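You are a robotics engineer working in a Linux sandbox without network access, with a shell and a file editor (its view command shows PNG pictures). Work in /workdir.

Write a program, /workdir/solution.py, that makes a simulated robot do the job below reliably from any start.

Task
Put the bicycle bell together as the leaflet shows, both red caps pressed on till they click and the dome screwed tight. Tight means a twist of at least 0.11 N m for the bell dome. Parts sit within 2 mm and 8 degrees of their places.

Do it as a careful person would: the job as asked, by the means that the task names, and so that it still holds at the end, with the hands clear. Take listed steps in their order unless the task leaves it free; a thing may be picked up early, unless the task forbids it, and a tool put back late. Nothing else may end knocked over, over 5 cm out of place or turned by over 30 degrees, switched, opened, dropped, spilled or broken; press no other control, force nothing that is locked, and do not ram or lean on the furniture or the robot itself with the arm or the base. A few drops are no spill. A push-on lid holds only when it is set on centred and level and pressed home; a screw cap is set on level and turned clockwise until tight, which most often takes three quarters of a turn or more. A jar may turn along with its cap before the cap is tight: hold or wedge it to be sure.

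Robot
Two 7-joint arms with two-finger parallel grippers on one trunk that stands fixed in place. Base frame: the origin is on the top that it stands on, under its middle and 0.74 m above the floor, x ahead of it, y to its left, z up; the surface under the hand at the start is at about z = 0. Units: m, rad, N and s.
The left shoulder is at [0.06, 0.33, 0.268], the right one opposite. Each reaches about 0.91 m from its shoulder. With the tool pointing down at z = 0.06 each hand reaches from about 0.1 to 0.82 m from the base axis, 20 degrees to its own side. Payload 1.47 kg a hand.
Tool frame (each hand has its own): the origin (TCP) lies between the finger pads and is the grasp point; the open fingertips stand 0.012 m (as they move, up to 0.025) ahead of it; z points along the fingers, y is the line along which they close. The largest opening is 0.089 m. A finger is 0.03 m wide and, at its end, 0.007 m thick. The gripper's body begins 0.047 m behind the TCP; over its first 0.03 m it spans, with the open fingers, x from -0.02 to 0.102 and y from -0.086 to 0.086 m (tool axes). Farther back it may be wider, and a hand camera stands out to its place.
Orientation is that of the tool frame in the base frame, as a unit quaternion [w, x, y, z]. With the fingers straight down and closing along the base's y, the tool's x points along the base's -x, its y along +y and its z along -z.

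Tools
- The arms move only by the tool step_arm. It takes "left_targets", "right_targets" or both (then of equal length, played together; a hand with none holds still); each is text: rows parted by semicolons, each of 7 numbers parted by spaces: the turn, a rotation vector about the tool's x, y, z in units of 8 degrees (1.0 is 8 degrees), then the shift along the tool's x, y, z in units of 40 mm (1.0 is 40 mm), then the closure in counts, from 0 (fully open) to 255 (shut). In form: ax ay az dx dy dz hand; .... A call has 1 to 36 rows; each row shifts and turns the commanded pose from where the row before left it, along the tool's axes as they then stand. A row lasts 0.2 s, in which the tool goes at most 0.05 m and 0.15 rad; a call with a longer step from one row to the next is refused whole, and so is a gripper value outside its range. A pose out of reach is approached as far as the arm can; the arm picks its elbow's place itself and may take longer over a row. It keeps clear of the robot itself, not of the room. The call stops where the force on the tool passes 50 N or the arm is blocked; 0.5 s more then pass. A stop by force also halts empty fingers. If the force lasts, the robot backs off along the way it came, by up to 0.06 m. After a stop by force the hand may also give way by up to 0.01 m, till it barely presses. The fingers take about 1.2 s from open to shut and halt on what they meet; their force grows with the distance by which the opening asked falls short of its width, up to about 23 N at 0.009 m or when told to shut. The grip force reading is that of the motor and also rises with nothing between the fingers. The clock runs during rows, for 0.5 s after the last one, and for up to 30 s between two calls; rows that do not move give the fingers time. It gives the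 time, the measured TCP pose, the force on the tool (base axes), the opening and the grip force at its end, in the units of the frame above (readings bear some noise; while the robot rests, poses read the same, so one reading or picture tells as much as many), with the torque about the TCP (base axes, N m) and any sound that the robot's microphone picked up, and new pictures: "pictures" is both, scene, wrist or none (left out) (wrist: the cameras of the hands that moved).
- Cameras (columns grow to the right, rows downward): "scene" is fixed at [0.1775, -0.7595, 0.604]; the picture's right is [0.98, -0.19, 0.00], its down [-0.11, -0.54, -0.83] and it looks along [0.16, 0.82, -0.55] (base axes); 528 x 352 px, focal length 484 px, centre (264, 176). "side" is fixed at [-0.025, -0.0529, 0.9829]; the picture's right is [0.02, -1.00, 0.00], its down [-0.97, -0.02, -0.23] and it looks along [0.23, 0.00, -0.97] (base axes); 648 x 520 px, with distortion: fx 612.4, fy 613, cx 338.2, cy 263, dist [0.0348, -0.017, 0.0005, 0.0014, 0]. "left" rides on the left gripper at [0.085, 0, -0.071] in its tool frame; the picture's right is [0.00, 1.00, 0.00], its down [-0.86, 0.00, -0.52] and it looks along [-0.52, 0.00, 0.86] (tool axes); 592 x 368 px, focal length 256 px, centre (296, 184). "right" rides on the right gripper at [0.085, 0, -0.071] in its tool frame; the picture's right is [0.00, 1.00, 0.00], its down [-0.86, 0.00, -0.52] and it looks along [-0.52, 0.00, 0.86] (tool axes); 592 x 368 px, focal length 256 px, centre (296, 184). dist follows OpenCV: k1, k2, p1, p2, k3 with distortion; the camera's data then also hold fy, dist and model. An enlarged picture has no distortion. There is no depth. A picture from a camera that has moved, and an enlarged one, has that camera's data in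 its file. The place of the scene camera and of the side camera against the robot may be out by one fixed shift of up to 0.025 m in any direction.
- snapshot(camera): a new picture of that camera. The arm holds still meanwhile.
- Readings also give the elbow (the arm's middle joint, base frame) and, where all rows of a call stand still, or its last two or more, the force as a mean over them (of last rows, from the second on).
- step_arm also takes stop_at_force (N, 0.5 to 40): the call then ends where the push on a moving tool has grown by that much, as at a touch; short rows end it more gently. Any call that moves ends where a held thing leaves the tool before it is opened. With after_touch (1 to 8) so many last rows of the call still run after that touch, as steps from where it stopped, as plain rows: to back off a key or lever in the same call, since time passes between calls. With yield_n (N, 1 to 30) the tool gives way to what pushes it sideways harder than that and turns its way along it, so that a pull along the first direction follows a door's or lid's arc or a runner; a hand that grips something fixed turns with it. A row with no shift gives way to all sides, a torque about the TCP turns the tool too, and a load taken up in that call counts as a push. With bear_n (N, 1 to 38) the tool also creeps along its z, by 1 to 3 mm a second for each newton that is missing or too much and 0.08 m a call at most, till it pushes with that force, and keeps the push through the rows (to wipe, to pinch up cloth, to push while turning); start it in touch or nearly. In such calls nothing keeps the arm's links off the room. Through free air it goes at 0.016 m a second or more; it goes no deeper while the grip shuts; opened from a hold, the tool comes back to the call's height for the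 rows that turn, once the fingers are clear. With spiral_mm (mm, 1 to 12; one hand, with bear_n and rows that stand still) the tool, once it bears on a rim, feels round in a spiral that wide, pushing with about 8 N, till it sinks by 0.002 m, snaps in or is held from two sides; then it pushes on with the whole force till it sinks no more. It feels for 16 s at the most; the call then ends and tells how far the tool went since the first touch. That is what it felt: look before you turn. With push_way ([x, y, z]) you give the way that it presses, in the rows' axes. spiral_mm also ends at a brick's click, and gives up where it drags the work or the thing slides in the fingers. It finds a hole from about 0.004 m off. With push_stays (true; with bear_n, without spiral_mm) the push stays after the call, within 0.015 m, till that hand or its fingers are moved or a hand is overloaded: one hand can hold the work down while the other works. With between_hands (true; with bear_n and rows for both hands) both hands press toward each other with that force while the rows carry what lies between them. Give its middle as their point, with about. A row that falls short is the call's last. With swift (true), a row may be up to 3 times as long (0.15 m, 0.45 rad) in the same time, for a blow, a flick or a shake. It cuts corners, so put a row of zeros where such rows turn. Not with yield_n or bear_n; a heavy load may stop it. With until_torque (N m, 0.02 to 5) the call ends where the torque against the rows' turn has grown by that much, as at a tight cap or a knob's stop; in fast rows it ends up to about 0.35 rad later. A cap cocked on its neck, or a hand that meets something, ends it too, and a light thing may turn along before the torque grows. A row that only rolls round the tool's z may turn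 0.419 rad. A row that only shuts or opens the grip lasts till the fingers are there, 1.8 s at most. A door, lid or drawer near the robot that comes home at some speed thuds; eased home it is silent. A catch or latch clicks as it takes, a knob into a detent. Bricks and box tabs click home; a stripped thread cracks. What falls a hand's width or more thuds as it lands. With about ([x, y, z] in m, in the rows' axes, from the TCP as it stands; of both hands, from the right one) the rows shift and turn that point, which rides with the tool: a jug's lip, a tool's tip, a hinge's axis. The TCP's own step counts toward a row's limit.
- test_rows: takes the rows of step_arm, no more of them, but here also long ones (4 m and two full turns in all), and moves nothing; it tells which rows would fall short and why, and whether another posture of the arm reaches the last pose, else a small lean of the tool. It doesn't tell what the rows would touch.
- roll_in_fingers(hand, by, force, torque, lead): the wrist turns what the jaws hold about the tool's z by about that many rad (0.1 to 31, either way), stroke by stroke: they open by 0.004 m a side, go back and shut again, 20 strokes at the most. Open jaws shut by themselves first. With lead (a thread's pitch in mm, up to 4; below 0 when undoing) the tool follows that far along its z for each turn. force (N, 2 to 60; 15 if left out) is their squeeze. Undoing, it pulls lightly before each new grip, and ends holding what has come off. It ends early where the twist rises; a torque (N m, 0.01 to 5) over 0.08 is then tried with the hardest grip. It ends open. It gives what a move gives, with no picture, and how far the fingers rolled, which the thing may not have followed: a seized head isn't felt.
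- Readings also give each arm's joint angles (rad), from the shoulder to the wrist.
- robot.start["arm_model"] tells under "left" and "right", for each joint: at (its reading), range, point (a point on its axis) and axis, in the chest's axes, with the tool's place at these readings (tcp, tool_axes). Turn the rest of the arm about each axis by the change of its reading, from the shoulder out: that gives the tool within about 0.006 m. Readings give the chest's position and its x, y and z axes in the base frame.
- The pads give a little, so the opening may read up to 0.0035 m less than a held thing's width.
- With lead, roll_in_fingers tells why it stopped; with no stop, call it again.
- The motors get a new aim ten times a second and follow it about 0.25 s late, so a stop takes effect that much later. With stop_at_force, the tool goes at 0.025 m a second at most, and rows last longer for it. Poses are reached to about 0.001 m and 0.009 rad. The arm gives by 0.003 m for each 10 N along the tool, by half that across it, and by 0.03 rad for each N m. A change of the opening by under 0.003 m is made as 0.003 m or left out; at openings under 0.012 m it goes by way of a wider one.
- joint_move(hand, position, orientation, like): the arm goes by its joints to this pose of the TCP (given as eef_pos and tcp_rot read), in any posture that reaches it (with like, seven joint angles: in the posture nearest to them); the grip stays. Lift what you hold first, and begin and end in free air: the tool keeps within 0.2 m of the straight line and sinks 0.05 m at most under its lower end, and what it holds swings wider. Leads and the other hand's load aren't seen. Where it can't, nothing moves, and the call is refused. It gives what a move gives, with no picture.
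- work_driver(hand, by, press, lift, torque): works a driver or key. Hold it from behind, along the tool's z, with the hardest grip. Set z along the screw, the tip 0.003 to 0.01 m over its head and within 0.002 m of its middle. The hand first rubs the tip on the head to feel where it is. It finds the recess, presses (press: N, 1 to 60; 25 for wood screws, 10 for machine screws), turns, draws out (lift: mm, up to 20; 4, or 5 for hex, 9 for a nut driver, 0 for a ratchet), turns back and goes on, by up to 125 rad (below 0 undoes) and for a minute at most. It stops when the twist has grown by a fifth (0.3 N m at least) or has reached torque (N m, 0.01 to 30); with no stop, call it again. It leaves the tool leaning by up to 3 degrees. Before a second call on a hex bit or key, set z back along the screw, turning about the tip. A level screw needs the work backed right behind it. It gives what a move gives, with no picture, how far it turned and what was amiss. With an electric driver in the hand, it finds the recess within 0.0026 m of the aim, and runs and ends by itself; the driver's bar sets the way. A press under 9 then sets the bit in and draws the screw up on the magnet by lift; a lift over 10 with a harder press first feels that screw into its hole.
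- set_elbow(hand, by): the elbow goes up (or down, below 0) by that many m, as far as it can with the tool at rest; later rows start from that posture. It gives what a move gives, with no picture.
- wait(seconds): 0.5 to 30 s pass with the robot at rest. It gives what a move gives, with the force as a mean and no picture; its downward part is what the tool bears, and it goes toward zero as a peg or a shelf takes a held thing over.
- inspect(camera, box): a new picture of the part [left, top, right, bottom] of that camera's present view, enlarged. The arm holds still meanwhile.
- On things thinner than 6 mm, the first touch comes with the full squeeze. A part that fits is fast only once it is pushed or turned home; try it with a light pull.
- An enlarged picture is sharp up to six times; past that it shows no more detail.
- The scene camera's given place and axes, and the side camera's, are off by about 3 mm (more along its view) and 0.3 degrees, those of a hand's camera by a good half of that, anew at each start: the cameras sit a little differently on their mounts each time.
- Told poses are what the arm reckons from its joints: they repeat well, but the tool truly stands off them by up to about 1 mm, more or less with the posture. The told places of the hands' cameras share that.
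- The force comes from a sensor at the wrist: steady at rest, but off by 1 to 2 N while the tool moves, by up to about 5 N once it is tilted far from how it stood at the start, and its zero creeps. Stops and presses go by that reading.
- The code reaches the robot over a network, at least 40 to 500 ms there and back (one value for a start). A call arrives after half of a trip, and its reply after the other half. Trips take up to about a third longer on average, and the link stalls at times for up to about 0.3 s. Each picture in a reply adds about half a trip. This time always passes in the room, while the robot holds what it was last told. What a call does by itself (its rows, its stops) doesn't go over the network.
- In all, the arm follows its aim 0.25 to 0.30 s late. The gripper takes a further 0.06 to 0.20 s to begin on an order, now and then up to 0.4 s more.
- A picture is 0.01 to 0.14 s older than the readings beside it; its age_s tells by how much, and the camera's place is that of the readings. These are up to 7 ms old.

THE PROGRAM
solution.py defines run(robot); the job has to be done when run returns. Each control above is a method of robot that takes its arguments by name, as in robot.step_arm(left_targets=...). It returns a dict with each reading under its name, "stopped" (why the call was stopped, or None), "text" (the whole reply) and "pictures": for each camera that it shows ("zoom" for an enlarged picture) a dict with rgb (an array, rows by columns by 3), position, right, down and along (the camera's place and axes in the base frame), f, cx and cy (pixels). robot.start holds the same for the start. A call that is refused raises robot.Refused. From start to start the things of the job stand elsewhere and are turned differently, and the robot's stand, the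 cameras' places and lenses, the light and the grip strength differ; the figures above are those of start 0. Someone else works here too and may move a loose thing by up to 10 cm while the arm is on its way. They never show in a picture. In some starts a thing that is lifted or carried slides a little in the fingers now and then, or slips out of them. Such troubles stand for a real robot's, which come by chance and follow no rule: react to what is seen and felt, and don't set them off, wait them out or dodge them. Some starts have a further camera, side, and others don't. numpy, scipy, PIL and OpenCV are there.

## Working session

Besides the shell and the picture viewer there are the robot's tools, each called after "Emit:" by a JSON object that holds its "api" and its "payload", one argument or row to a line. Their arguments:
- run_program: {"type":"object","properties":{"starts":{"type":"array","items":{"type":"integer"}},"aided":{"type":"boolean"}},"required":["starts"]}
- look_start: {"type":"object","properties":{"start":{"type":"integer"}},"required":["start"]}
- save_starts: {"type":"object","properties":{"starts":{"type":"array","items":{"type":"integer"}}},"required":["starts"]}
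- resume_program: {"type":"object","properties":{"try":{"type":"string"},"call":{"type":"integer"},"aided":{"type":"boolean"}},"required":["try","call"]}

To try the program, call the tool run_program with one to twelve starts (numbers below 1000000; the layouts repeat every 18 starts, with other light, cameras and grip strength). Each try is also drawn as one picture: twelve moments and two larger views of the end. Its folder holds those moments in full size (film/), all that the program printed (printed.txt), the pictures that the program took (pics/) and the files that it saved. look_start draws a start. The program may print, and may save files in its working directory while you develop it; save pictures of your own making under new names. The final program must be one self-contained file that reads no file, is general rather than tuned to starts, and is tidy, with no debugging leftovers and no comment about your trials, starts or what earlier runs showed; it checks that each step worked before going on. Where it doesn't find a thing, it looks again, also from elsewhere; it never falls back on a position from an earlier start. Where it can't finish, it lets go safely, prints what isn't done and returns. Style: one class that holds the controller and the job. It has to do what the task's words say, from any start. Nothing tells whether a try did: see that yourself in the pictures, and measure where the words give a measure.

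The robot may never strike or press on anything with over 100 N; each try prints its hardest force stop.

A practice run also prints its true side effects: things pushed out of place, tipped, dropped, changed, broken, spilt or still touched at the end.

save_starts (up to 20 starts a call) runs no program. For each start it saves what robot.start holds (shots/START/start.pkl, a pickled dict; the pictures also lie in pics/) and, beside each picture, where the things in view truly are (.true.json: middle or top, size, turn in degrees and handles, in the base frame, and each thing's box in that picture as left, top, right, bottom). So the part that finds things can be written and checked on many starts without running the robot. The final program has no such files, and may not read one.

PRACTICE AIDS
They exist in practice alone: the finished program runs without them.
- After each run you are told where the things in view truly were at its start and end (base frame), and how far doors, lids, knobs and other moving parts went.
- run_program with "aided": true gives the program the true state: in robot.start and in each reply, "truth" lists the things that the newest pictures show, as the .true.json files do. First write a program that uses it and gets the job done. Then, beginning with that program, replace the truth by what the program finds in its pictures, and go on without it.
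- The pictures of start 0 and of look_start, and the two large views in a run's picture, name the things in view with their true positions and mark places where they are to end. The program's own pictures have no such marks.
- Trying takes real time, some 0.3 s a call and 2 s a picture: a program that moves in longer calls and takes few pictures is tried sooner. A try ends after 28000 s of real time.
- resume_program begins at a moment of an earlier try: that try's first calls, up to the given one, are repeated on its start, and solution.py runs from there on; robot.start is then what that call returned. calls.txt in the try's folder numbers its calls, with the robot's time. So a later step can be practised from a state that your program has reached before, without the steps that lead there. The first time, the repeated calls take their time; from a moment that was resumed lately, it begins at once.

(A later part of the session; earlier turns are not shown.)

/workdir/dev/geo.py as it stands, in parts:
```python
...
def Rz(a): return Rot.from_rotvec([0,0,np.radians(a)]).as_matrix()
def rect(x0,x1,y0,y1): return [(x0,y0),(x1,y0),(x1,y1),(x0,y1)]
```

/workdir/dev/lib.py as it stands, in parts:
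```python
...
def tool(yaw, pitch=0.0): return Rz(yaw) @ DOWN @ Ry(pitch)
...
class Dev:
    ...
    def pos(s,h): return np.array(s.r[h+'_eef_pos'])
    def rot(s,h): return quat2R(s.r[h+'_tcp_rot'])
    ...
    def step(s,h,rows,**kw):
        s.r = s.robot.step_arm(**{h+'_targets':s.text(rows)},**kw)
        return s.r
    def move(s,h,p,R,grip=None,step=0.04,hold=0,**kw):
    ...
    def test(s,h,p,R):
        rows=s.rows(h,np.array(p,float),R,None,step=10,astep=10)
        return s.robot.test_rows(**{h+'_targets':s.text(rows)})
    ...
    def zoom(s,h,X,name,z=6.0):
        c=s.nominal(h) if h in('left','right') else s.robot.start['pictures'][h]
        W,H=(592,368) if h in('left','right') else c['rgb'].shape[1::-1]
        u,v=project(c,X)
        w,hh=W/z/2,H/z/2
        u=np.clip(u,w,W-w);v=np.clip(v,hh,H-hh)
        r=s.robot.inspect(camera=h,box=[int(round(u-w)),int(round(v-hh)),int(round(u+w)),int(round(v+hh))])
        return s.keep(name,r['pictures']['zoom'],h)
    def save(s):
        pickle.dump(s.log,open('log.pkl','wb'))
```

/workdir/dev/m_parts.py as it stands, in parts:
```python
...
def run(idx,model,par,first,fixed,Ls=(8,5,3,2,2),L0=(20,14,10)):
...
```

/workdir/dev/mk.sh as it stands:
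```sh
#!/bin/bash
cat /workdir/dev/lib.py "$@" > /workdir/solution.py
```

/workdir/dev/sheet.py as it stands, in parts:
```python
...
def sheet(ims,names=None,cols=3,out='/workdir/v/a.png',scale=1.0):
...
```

View /workdir/v/a.png

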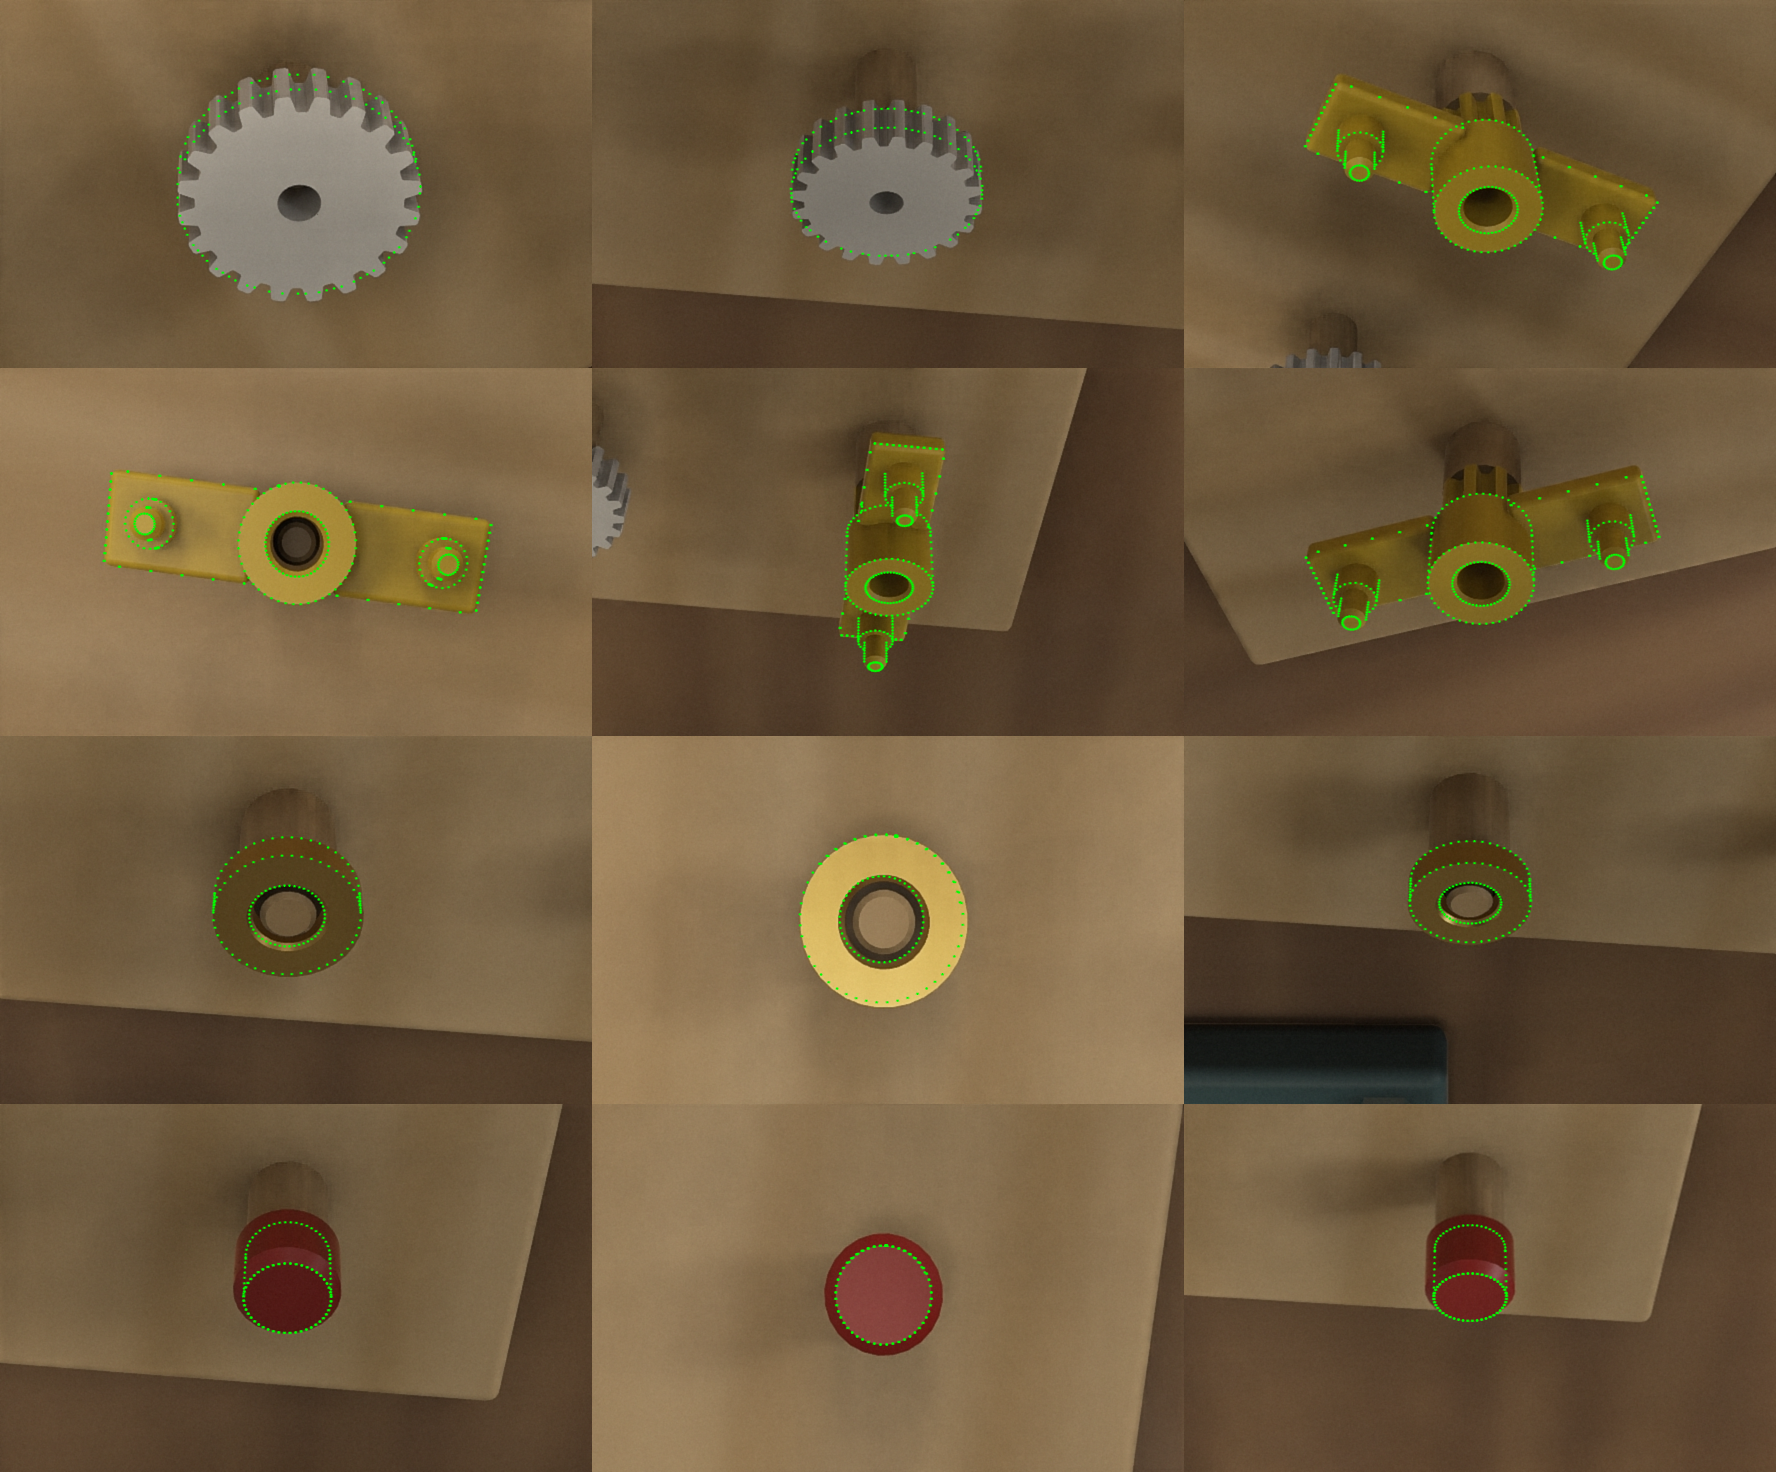

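```bash
cd /workdir/dev; cat > t.py <<'EOF'
from m_parts import *
def gear(p):
    pr=[('circle',0,0,p['rh'],0),('round',0,0,p['r0']-.1,p['r0']-.1,p['zb'],0,'')]
    for k in range(20):
        R=Rz(18*k)[:2,:2]
        v=[R@v for v in [(p['r0'],-p['w0']),(p['r1'],-p['w1']),(p['r1'],p['w1']),(p['r0'],p['w0'])]]
        pr.append(('block',v,p['zb'],0,''))
        for z in (0,p['zb']):
          for i in range(3): pr.append(('line',[*v[i],z],[*v[i+1],z]))
    return pr
import geo
o=run([28,29,30],gear,dict(rh=1.65,zb=-4,r0=7.6,r1=9.1,w0=.9,w1=.45,X=238.98,Y=132.23,Z=27.14,A=-7),['X','Y','Z','A'],[],L0=(4,3),Ls=(4,3,2))
def ring(p): return [('round',0,0,p['R'],p['R'],p['zb'],0,'tbs'),('circle',0,0,p['ri'],0)]
o+=run([38,39,40,41],ring,dict(R=7,zb=-3,ri=3.7,X=200.7,Y=-178.9,Z=23,A=0),['X','Y','Z'],['A'],L0=(5,),Ls=(5,3,2))
def cap(p): return [('round',0,0,p['R'],p['R'],p['zb'],p['zc'],'bs'),('round',0,0,p['R'],p['rt'],p['zc'],0,'tb')]
o+=run([42,43,44,45],cap,dict(R=5,zb=-7,zc=-1,rt=4,X=154.9,Y=-174.5,Z=25.2,A=0),['X','Y','Z'],['A'],L0=(5,),Ls=(5,3,2))
def lever(p):
    R=Rz(p['sa'])[:2,:2]
    return [('round',0,0,p['R'],p['R'],p['z0'],0,'tsb'),('circle',0,0,p['ri'],0),
      ('block',rect(p['x0'],p['x1'],-p['w'],p['w']),p['p0'],p['p1'],'tbs'),
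      ('block',rect(p['x1'],-3,-p['aw'],p['aw']),p['z0'],p['az'],'tb'),
      ('block',[R@v for v in [(3,-p['s0']),(p['sl'],-p['s1']),(p['sl']+.6,0),(p['sl'],p['s1']),(3,p['s0'])]],p['z0'],p['sz'],'tb')]
o+=run([19,22,23,24,25],lever,dict(R=4.5,z0=-7,ri=2.6,x0=-20,x1=-17,w=8,p0=-7,p1=6.5,aw=3,az=-4,sa=-28,s0=2.5,sl=18,s1=5.5,sz=-4,X=302.8,Y=124.5,Z=25.15,A=-7),['X','Y','Z','A','sa'],[],L0=(14,10),Ls=(10,8,5,3,2))
sheet([o[i] for i in (0,2,3,7,8,9,11,12,13,14,15)])
EOF
python3 t.py
```

```text
L 4 n 916 mad 0.62
L 3 n 1203 mad 0.337
L 2 n 804 mad 0.356
{'rh': 1.81, 'zb': -4.13, 'r0': 7.64, 'r1': 9.04, 'w0': 0.94, 'w1': 0.49, 'X': 238.84, 'Y': 131.73, 'Z': 27.48, 'A': -4.16}
L 5 n 556 mad 0.275
L 3 n 556 mad 0.203
L 2 n 533 mad 0.175
{'R': 7.0, 'zb': -3.05, 'ri': 3.83, 'X': 200.49, 'Y': -178.63, 'Z': 23.18, 'A': 0.0}
L 5 n 541 mad 0.198
L 3 n 536 mad 0.16
L 2 n 533 mad 0.147
{'R': 4.96, 'zb': -7.09, 'zc': -1.09, 'rt': 3.99, 'X': 154.93, 'Y': -174.51, 'Z': 25.25, 'A': 0.0}
L 10 n 1490 mad 1.217
L 8 n 1674 mad 0.761
L 5 n 1692 mad 0.553
L 3 n 1605 mad 0.373
L 2 n 1549 mad 0.334
{'R': 4.79, 'z0': -6.91, 'ri': 2.85, 'x0': -20.28, 'x1': -16.34, 'w': 7.79, 'p0': -6.2, 'p1': 6.24, 'aw': 3.54, 'az': -4.73, 'sa': -27.39, 's0': 2.83, 'sl': 18.86, 's1': 4.77, 'sz': -4.41, 'X': 302.4, 'Y': 124.52, 'Z': 25.06, 'A': -16.84}
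```

View /workdir/v/a.png

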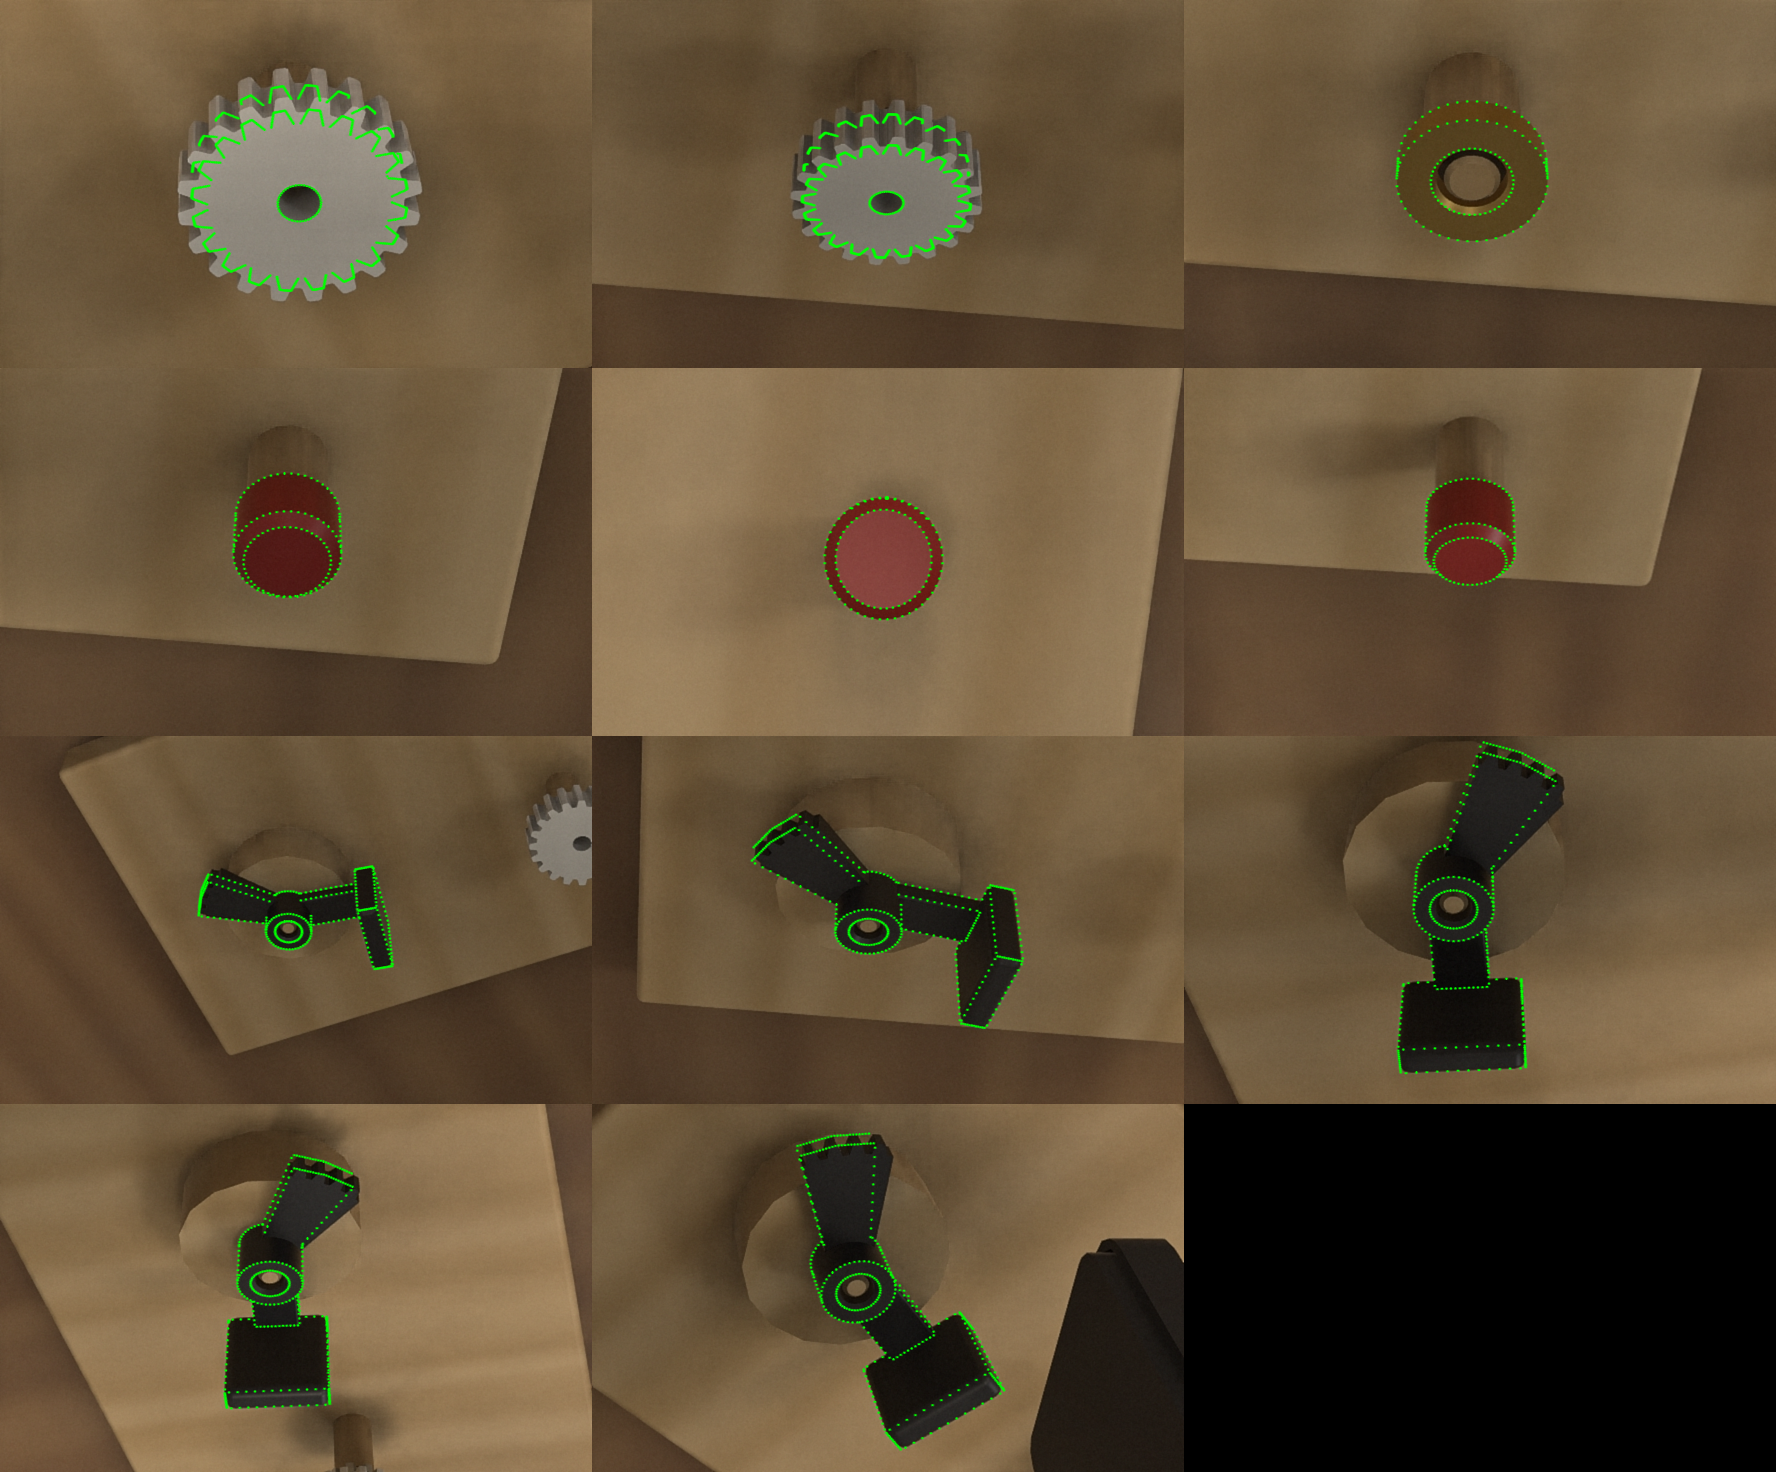

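```bash
cd /workdir/dev; cat > t.py <<'EOF'
from m_parts import *
def gear(p):
    pr=[('circle',0,0,p['rh'],0),('round',0,0,p['r0']-.1,p['r0']-.1,p['zb'],0,'')]
    for k in range(20):
        R=Rz(18*k)[:2,:2]
        v=[R@v for v in [(p['r0'],-p['w0']),(p['r1'],-p['w1']),(p['r1'],p['w1']),(p['r0'],p['w0'])]]
        pr.append(('block',v,p['zb'],0,''))
        for z in (0,p['zb']):
          for i in range(3): pr.append(('line',[*v[i],z],[*v[i+1],z]))
    return pr
o=run([28,29,30],gear,dict(rh=1.8,zb=-4.5,r0=8.6,r1=10.1,w0=1,w1=.5,X=238.84,Y=131.73,Z=27.48,A=-7),['A'],[],L0=(5,4),Ls=(5,4,3,2))
def lever(p):
    R=Rz(p['sa'])[:2,:2]
    return [('round',0,0,p['R'],p['R'],p['z0'],0,'tsb'),('circle',0,0,p['ri'],0),
      ('block',rect(p['x0'],p['x1'],-p['w'],p['w']),p['p0'],p['p1'],'tbs'),
      ('block',rect(p['x1'],-3,-p['aw'],p['aw']),p['z0'],p['az'],'tb'),
      ('block',[R@v for v in [(3,-p['s0']),(p['sl'],-p['s1']),(p['sl']+.6,0),(p['sl'],p['s1']),(3,p['s0'])]],p['z0'],p['sz'],'tb')]
o+=run([19,22,23,24,25],lever,dict(R=4.8,z0=-7,ri=2.85,x0=-20.3,x1=-16.3,w=7.8,p0=-6.6,p1=6.4,aw=3.5,az=-4.2,sa=-30.5,s0=2.8,sl=18.5,s1=5.9,sz=-4,X=302.4,Y=124.5,Z=25.06,A=-16.9),['A'],[],L0=(3,),Ls=(5,4,3,2))
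im=cv2.imread('../runs/003_start2/z8.png')[...,::-1]
src=np.float32([[1462-1296,163],[1705-1296,73],[1753-1296,200],[1514-1296,297]])
dst=np.float32([[-52.8,-22.9],[52.8,-22.9],[52.8,22.9],[-52.8,22.9]])*4+[296,160]
w=cv2.warpPerspective(im,cv2.getPerspectiveTransform(src,np.float32(dst)),(592,368),flags=cv2.INTER_CUBIC)
cv2.line(w,(296,0),(296,368),(0,255,0))
sheet([o[i] for i in (0,2,4,5,7)]+[w])
EOF
python3 t.py
```

```text
L 5 n 2456 mad 0.267
L 4 n 2579 mad 0.148
L 3 n 2572 mad 0.147
L 2 n 2561 mad 0.146
{'rh': 1.81, 'zb': -4.99, 'r0': 8.61, 'r1': 10.3, 'w0': 1.03, 'w1': 0.58, 'X': 238.89, 'Y': 131.94, 'Z': 27.7, 'A': -7.01}
L 5 n 1673 mad 0.48
L 4 n 1687 mad 0.402
L 3 n 1649 mad 0.372
L 2 n 1585 mad 0.324
{'R': 4.79, 'z0': -6.94, 'ri': 2.85, 'x0': -20.27, 'x1': -16.32, 'w': 7.8, 'p0': -6.19, 'p1': 6.25, 'aw': 3.55, 'az': -4.72, 'sa': -31.35, 's0': 3.1, 'sl': 18.74, 's1': 6.1, 'sz': -4.44, 'X': 302.41, 'Y': 124.51, 'Z': 25.1, 'A': -16.84}
```

View /workdir/v/a.png

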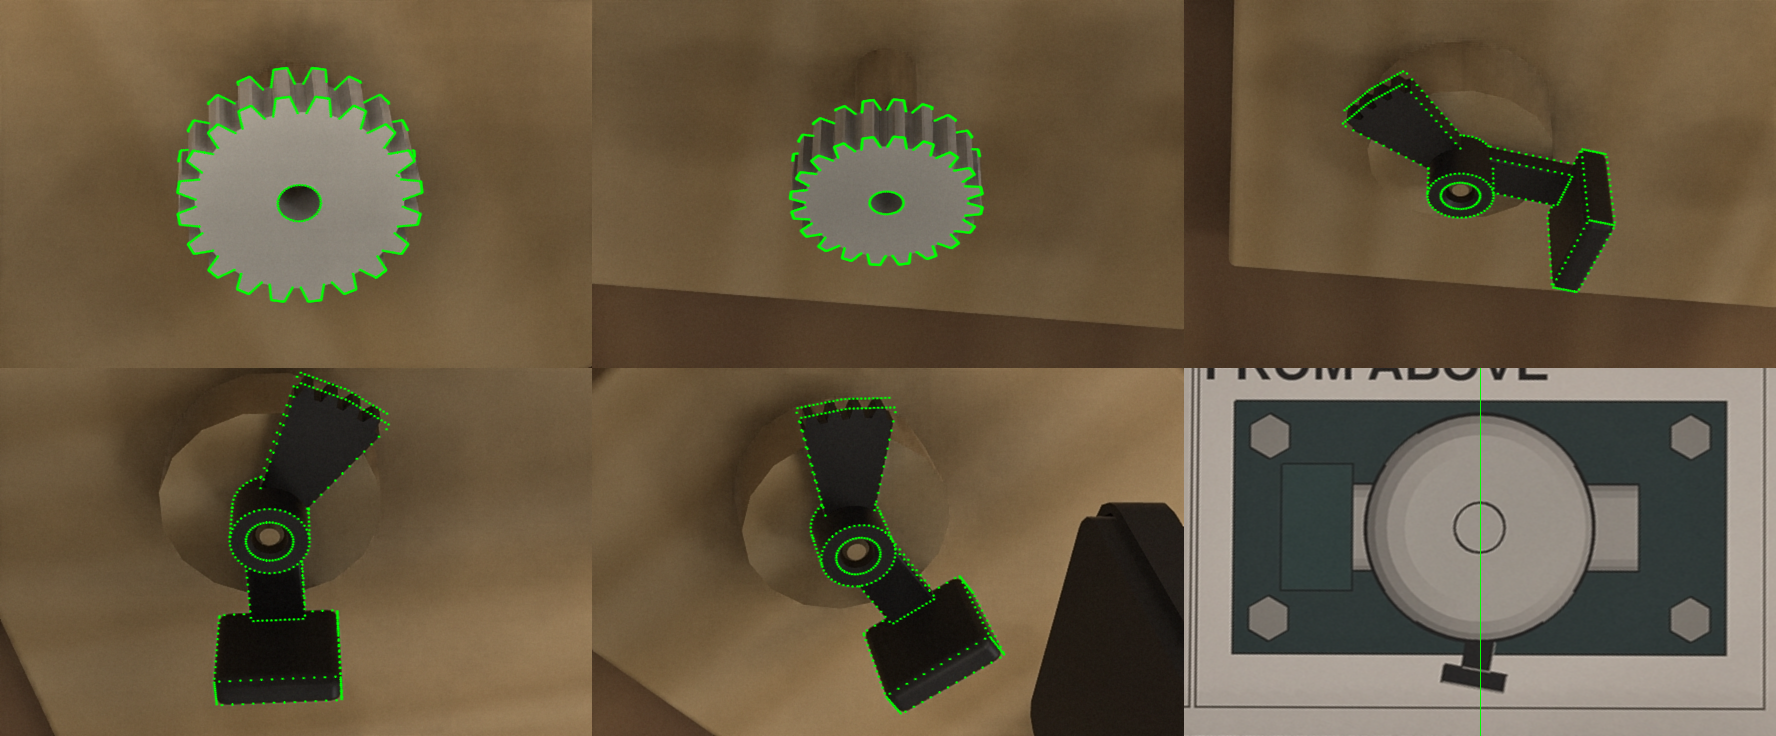

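```bash
cd /workdir/dev; cat > e3.py <<'EOF'
def run(robot):
    d=Dev(robot)
    D=np.radians
    d.move('right',[0.30,-0.45,0.35],tool(D(-60)))
    d.move('left',[0.33,0.16,0.30],tool(D(60)))
    d.move('left',[0.33,0.16,0.12],tool(D(60)))
    P=d.pos('left');R=d.rot('left')
    for g in (0,40,80,120,160,190,205,220,235,255):
        d.step('left',[[0]*6+[g]]*3);d.grip['left']=g
        print(g,d.r['left_grip_width'],d.r['left_gripper_force'],d.r['time_s'],((d.pos('left')-P)*1e3).round(1))
        w=d.r['left_grip_width']
        if g in(0,40,80): 
            for s in(1,-1): d.zoom('left',P+R@[0,s*(w/2+.004),0.0],f'g{g}',3)
        else: d.zoom('left',P+R@[0,0,0.008],f'g{g}',2.5 if g<180 else 3.5)
    # small moves
    for mv in ([0,0,0],[0,0,0],[.3,0,0],[.3,0,0],[.3,0,0],[-.3,0,0],[-.3,0,0],[0,.3,0],[0,.3,0],[0,-.3,0],[0,-.3,0],[0,0,.3],[0,0,.3],[0,0,-.3],[0,0,-.3],[1,0,0],[-1,0,0],[0,1,0],[0,-1,0],[0,0,1],[0,0,-1],[0,0,5],[0,0,5],[0,0,-10],[0,0,0],[0,0,0]):
        p0=d.pos('left')
        d.step('left',[[0,0,0]+list(np.array(mv)/40)+[255]])
        print(mv,(R.T@(d.pos('left')-p0)*1e3).round(2),(R.T@(d.pos('left')-P)*1e3).round(2),d.r['left_tcp_rot'],d.r['left_force'],d.r['left_torque'])
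    r=robot.wait(seconds=2);d.r=r;print((R.T@(d.pos('left')-P)*1e3).round(2),r['text'])
    d.grip['left']=0
    d.move('left',[0.30,0.12,0.2],tool(D(60)))
    for rr in (0.24,0.2,0.18,0.16,0.14,0.12):
        for yaw in (45,135):
            p=[0.06+rr*0.707,0.33-rr*0.707,0.046]
            print(rr,yaw,d.test('left',p,tool(D(yaw)))['text'])
    for p in ([0,0,0.05],[0.05,0,0.03],[0.07,0,0.03],[0.1,0,0.03],[0.13,0,0.03],[0.1,0,0.2]):
        for yaw in(90,180):
            print(p,yaw,d.test('left',p,tool(D(yaw)))['text'])
    d.save()
EOF
./mk.sh e3.py
```

```text
(no output)
```

Emit:
{"api": "run_program", "payload": {
  "starts": [0]
}}

```text
start 0: the program ran to its end; ended at 60 s after 78 calls; force stops 0; side effects: none; picture: runs/007_start0/film.png
truly, at the start (base frame, m): thumb lever middle [0.3, 0.122, 0.027], turned -97.0 degrees; white gear middle [0.239, 0.132, 0.025], turned -97.0 degrees; yellow striker rotor middle [0.192, 0.138, 0.029], turned -97.0 degrees; brass striker ring middle [0.2, -0.179, 0.024], turned -95.0 degrees; brass striker ring middle [0.195, -0.231, 0.024], turned -95.0 degrees; red peg cap middle [0.154, -0.175, 0.024], turned -95.0 degrees; red peg cap middle [0.149, -0.227, 0.024], turned -95.0 degrees; bell dome middle [0.102, -0.016, 0.015], turned 172.0 degrees; rusty sprocket middle [0.293, -0.372, 0.026], turned -90.0 degrees; bell leaflet middle [0.499, -0.132, 0.133], turned -88.0 degrees; black sprocket middle [0.217, -0.336, 0.026], turned -90.0 degrees; red knurled ring middle [0.293, -0.452, 0.026], turned -90.0 degrees; gold sprocket middle [0.217, -0.412, 0.026], turned -90.0 degrees; sprocket board middle [0.255, -0.412, 0.014], turned -90.0 degrees; dome board middle [0.214, -0.207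, 0.013], turned -95.0 degrees; gear board middle [0.251, 0.13, 0.014], turned -97.0 degrees
truly, at the end (base frame, m): thumb lever middle [0.3, 0.122, 0.027], turned -97.0 degrees; white gear middle [0.239, 0.132, 0.025], turned -97.0 degrees; yellow striker rotor middle [0.192, 0.138, 0.029], turned -97.0 degrees; brass striker ring middle [0.2, -0.179, 0.024], turned -95.0 degrees; brass striker ring middle [0.195, -0.231, 0.024], turned -95.0 degrees; red peg cap middle [0.154, -0.175, 0.024], turned -95.0 degrees; red peg cap middle [0.149, -0.227, 0.024], turned -95.0 degrees; bell dome middle [0.102, -0.016, 0.015], turned 172.0 degrees; gear board middle [0.251, 0.13, 0.014], turned -97.0 degrees; red knurled ring middle [0.293, -0.452, 0.026], turned -90.0 degrees; rusty sprocket middle [0.293, -0.372, 0.026], turned -90.0 degrees; new silver sprocket middle [0.217, -0.488, 0.026], turned -90.0 degrees; gold sprocket middle [0.217, -0.412, 0.026], turned -90.0 degrees; bell leaflet middle [0.499, -0.132, 0.133], turned -88.0 degrees; sprocket board middle [0.255, -0.412, 0.014], turned -90.0 degrees; black sprocket middle [0.217, -0.336, 0.026], turned -90.0 degrees
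.01 m and 0.017 rad; another posture of the arm reaches the last pose)
0.16 135 left hand would fall short: row 1 (row 1: joint 4 at its end (1 is at the shoulder); short by 0.012 m and 0.07 rad; another posture of the arm reaches the last pose)
0.14 45 left hand would fall short: row 1 (row 1: joint 4 at its end (1 is at the shoulder); short by 0.031 m and 0.035 rad; no clear posture reaches the last pose from here; it does with the tool turned by [0.0, 0.262, 0.0] rad about the base axes)
0.14 135 left hand would fall short: row 1 (row 1: joint 2, 4 at its end (1 is at the shoulder); short by 0.028 m and 0.14 rad; another posture of the arm reaches the last pose)
0.12 45 left hand would fall short: row 1 (row 1: joint 2, 4 at its end (1 is at the shoulder); short by 0.046 m and 0.052 rad; no clear posture reaches the last pose from here)
0.12 135 left hand would fall short: row 1 (row 1: joint 2, 4 at its end (1 is at the shoulder); short by 0.046 m and 0.227 rad; no clear posture reaches the last pose from here; it does with the tool turned by [0.0, 0.262, 0.0] rad about the base axes)
[0, 0, 0.05] 90 left hand would fall short: row 1 (row 1: the arm would meet the robot's body; short by 0.093 m and 0.122 rad; no clear posture reaches the last pose from here)
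[0, 0, 0.05] 180 left hand would fall short: row 1 (row 1: the arm would meet the robot's body; short by 0.083 m and 0.489 rad; no clear posture reaches the last pose from here)
[0.05, 0, 0.03] 90 left hand would fall short: row 1 (row 1: the arm would meet the robot's body; short by 0.062 m and 0.087 rad; no clear posture reaches the last pose from here)
[0.05, 0, 0.03] 180 left hand would fall short: row 1 (row 1: the arm would meet the robot's body; short by 0.026 m and 0.175 rad; no clear posture reaches the last pose from here; it does with the tool turned by [0.0, 0.262, 0.0] rad about the base axes)
[0.07, 0, 0.03] 90 left hand would fall short: row 1 (row 1: the arm would meet the robot's body; short by 0.05 m and 0.087 rad; no clear posture reaches the last pose from here)
[0.07, 0, 0.03] 180 every row is in reach
[0.1, 0, 0.03] 90 left hand would fall short: row 1 (row 1: the arm would meet the robot's body; short by 0.019 m and 0.035 rad; no clear posture reaches the last pose from here)
[0.1, 0, 0.03] 180 every row is in reach
[0.13, 0, 0.03] 90 every row is in reach
[0.13, 0, 0.03] 180 every row is in reach
[0.1, 0, 0.2] 90 every row is in reach
[0.1, 0, 0.2] 180 every row is in reach
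```

```bash
cd /workdir/dev; cat $(ls -d ../runs/* | tail -1)/printed.txt | head -42; python3 sheet.py - 0:13 3
```

```text
move right [ 0.3  -0.45  0.35] err mm [-0.4 -0.4 -0.1] deg [ 0.34 -0.33 -0.41] F [-0.1, 0.0, 0.1] w 0.0889 t 2.5 
move left [0.33 0.16 0.3 ] err mm [0.  0.1 0.4] deg [-0.26 -0.02  0.  ] F [0.2, -0.2, 0.3] w 0.0889 t 5.0 
move left [0.33 0.16 0.12] err mm [ 0.1  0.4 -0.4] deg [ 0.14  0.21 -0.25] F [0.0, 0.1, -0.1] w 0.0889 t 6.7 
0 0.0889 0.0 8.1 [0.2 0.2 0.3]
40 0.0749 0.0 10.4 [0.2 0.2 0.2]
80 0.0608 0.2 12.8 [0.1 0.2 0.2]
120 0.0468 0.0 15.1 [0.1 0.2 0.1]
160 0.0328 0.0 17.1 [0.1 0.2 0.1]
190 0.0227 0.0 19.0 [0.1 0.2 0.1]
205 0.018 0.0 20.8 [0.1 0.2 0. ]
220 0.0119 0.1 22.6 [0.1 0.2 0. ]
235 0.0076 0.0 24.5 [ 0.   0.2 -0.1]
255 0.0 18.5 26.3 [ 0.   0.2 -0.1]
[0, 0, 0] [0. 0. 0.] [-0.17  0.1   0.1 ] [-0.001, -0.498, 0.867, 0.002] [0.3, -0.2, 0.2] [0.02, 0.05, 0.02]
[0, 0, 0] [0. 0. 0.] [-0.17  0.1   0.1 ] [-0.001, -0.498, 0.867, 0.002] [0.2, -0.2, 0.2] [0.03, 0.04, 0.02]
[0.3, 0, 0] [0. 0. 0.] [-0.17  0.1   0.1 ] [-0.001, -0.498, 0.867, 0.002] [0.2, -0.2, 0.1] [0.03, 0.03, 0.01]
[0.3, 0, 0] [ 1.15 -0.21  0.3 ] [ 0.98 -0.11  0.4 ] [-0.001, -0.498, 0.867, 0.002] [0.5, -0.1, 0.2] [0.0, 0.08, 0.01]
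[0.3, 0, 0] [-0.09  0.05  0.  ] [ 0.89 -0.06  0.4 ] [-0.001, -0.498, 0.867, 0.002] [0.5, -0.1, 0.2] [0.01, 0.09, 0.01]
[-0.3, 0, 0] [0. 0. 0.] [ 0.89 -0.06  0.4 ] [-0.001, -0.498, 0.867, 0.002] [0.6, -0.1, 0.1] [0.0, 0.1, 0.01]
[-0.3, 0, 0] [0. 0. 0.] [ 0.89 -0.06  0.4 ] [-0.001, -0.498, 0.867, 0.002] [0.5, 0.0, 0.1] [0.0, 0.1, 0.01]
[0, 0.3, 0] [-1.19  0.35 -0.1 ] [-0.3   0.29  0.3 ] [-0.001, -0.498, 0.867, 0.002] [0.3, 0.0, 0.1] [-0.01, 0.06, 0.01]
[0, 0.3, 0] [ 0.09 -0.05 -0.1 ] [-0.21  0.24  0.2 ] [-0.001, -0.498, 0.867, 0.002] [0.4, -0.1, 0.0] [0.02, 0.07, 0.01]
[0, -0.3, 0] [0. 0. 0.] [-0.21  0.24  0.2 ] [-0.001, -0.498, 0.867, 0.002] [0.4, 0.0, 0.1] [-0.01, 0.08, 0.01]
[0, -0.3, 0] [0. 0. 0.] [-0.21  0.24  0.2 ] [-0.001, -0.498, 0.867, 0.002] [0.4, 0.0, 0.2] [-0.01, 0.07, 0.01]
[0, 0, 0.3] [0. 0. 0.] [-0.21  0.24  0.2 ] [-0.001, -0.498, 0.867, 0.002] [0.4, 0.0, 0.1] [0.0, 0.07, 0.01]
[0, 0, 0.3] [0. 0. 0.] [-0.21  0.24  0.2 ] [-0.001, -0.498, 0.867, 0.002] [0.4, 0.0, 0.2] [0.0, 0.08, 0.01]
[0, 0, -0.3] [0. 0. 0.] [-0.21  0.24  0.2 ] [-0.001, -0.498, 0.867, 0.002] [0.4, -0.1, 0.2] [0.01, 0.08, 0.01]
[0, 0, -0.3] [0. 0. 0.] [-0.21  0.24  0.2 ] [-0.001, -0.498, 0.867, 0.002] [0.4, 0.0, 0.1] [0.0, 0.07, 0.01]
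[1, 0, 0] [ 1.02 -0.25  0.2 ] [ 0.81 -0.01  0.4 ] [-0.001, -0.498, 0.867, 0.002] [0.0, -0.1, -0.1] [0.01, 0.02, 0.01]
[-1, 0, 0] [-0.09  0.05  0.  ] [0.72 0.04 0.4 ] [-0.001, -0.498, 0.867, 0.002] [0.1, 0.1, 0.0] [-0.01, 0.03, 0.01]
[0, 1, 0] [-1.01  0.25 -0.1 ] [-0.3   0.29  0.3 ] [-0.001, -0.498, 0.867, 0.002] [0.3, -0.2, 0.0] [0.03, 0.06, 0.01]
[0, -1, 0] [ 0.09 -0.05 -0.1 ] [-0.21  0.24  0.2 ] [-0.001, -0.498, 0.867, 0.002] [0.3, -0.1, 0.0] [0.02, 0.07, 0.01]
[0, 0, 1] [ 0.09 -0.06  1.1 ] [-0.12  0.18  1.3 ] [-0.001, -0.498, 0.867, 0.002] [0.2, -0.1, 0.0] [0.01, 0.04, 0.01]
[0, 0, -1] [ 0.24  0.21 -1.  ] [0.12 0.39 0.3 ] [-0.001, -0.498, 0.867, 0.002] [0.1, -0.2, -0.1] [0.02, 0.04, 0.01]
[0, 0, 5] [-0.11 -0.42  5.  ] [ 0.   -0.02  5.3 ] [-0.001, -0.498, 0.867, 0.002] [0.0, -0.1, 0.2] [0.01, 0.02, 0.01]
[0, 0, 5] [-0.03 -0.47  4.4 ] [-0.03 -0.49  9.7 ] [-0.001, -0.498, 0.867, 0.002] [0.0, -0.1, 0.2] [0.0, 0.0, 0.01]
[0, 0, -10] [ 0.08  0.58 -9.6 ] [0.05 0.09 0.1 ] [-0.001, -0.498, 0.867, 0.002] [0.1, -0.5, 0.2] [0.08, 0.03, 0.01]
[0, 0, 0] [ 0.  -0.   0.2] [0.05 0.09 0.3 ] [-0.001, -0.498, 0.867, 0.002] [0.1, -0.4, 0.2] [0.06, 0.03, 0.01]
[0, 0, 0] [-0.   0.  -0.1] [0.05 0.09 0.2 ] [-0.001, -0.498, 0.867, 0.002] [0.2, -0.5, 0.1] [0.08, 0.04, 0.01]
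[0.05 0.09 0.2 ] time_s: 53.7
left_eef_pos: [0.33, 0.1604, 0.1194]
left_tcp_rot: [-0.001, -0.498, 0.867, 0.002]
13
```

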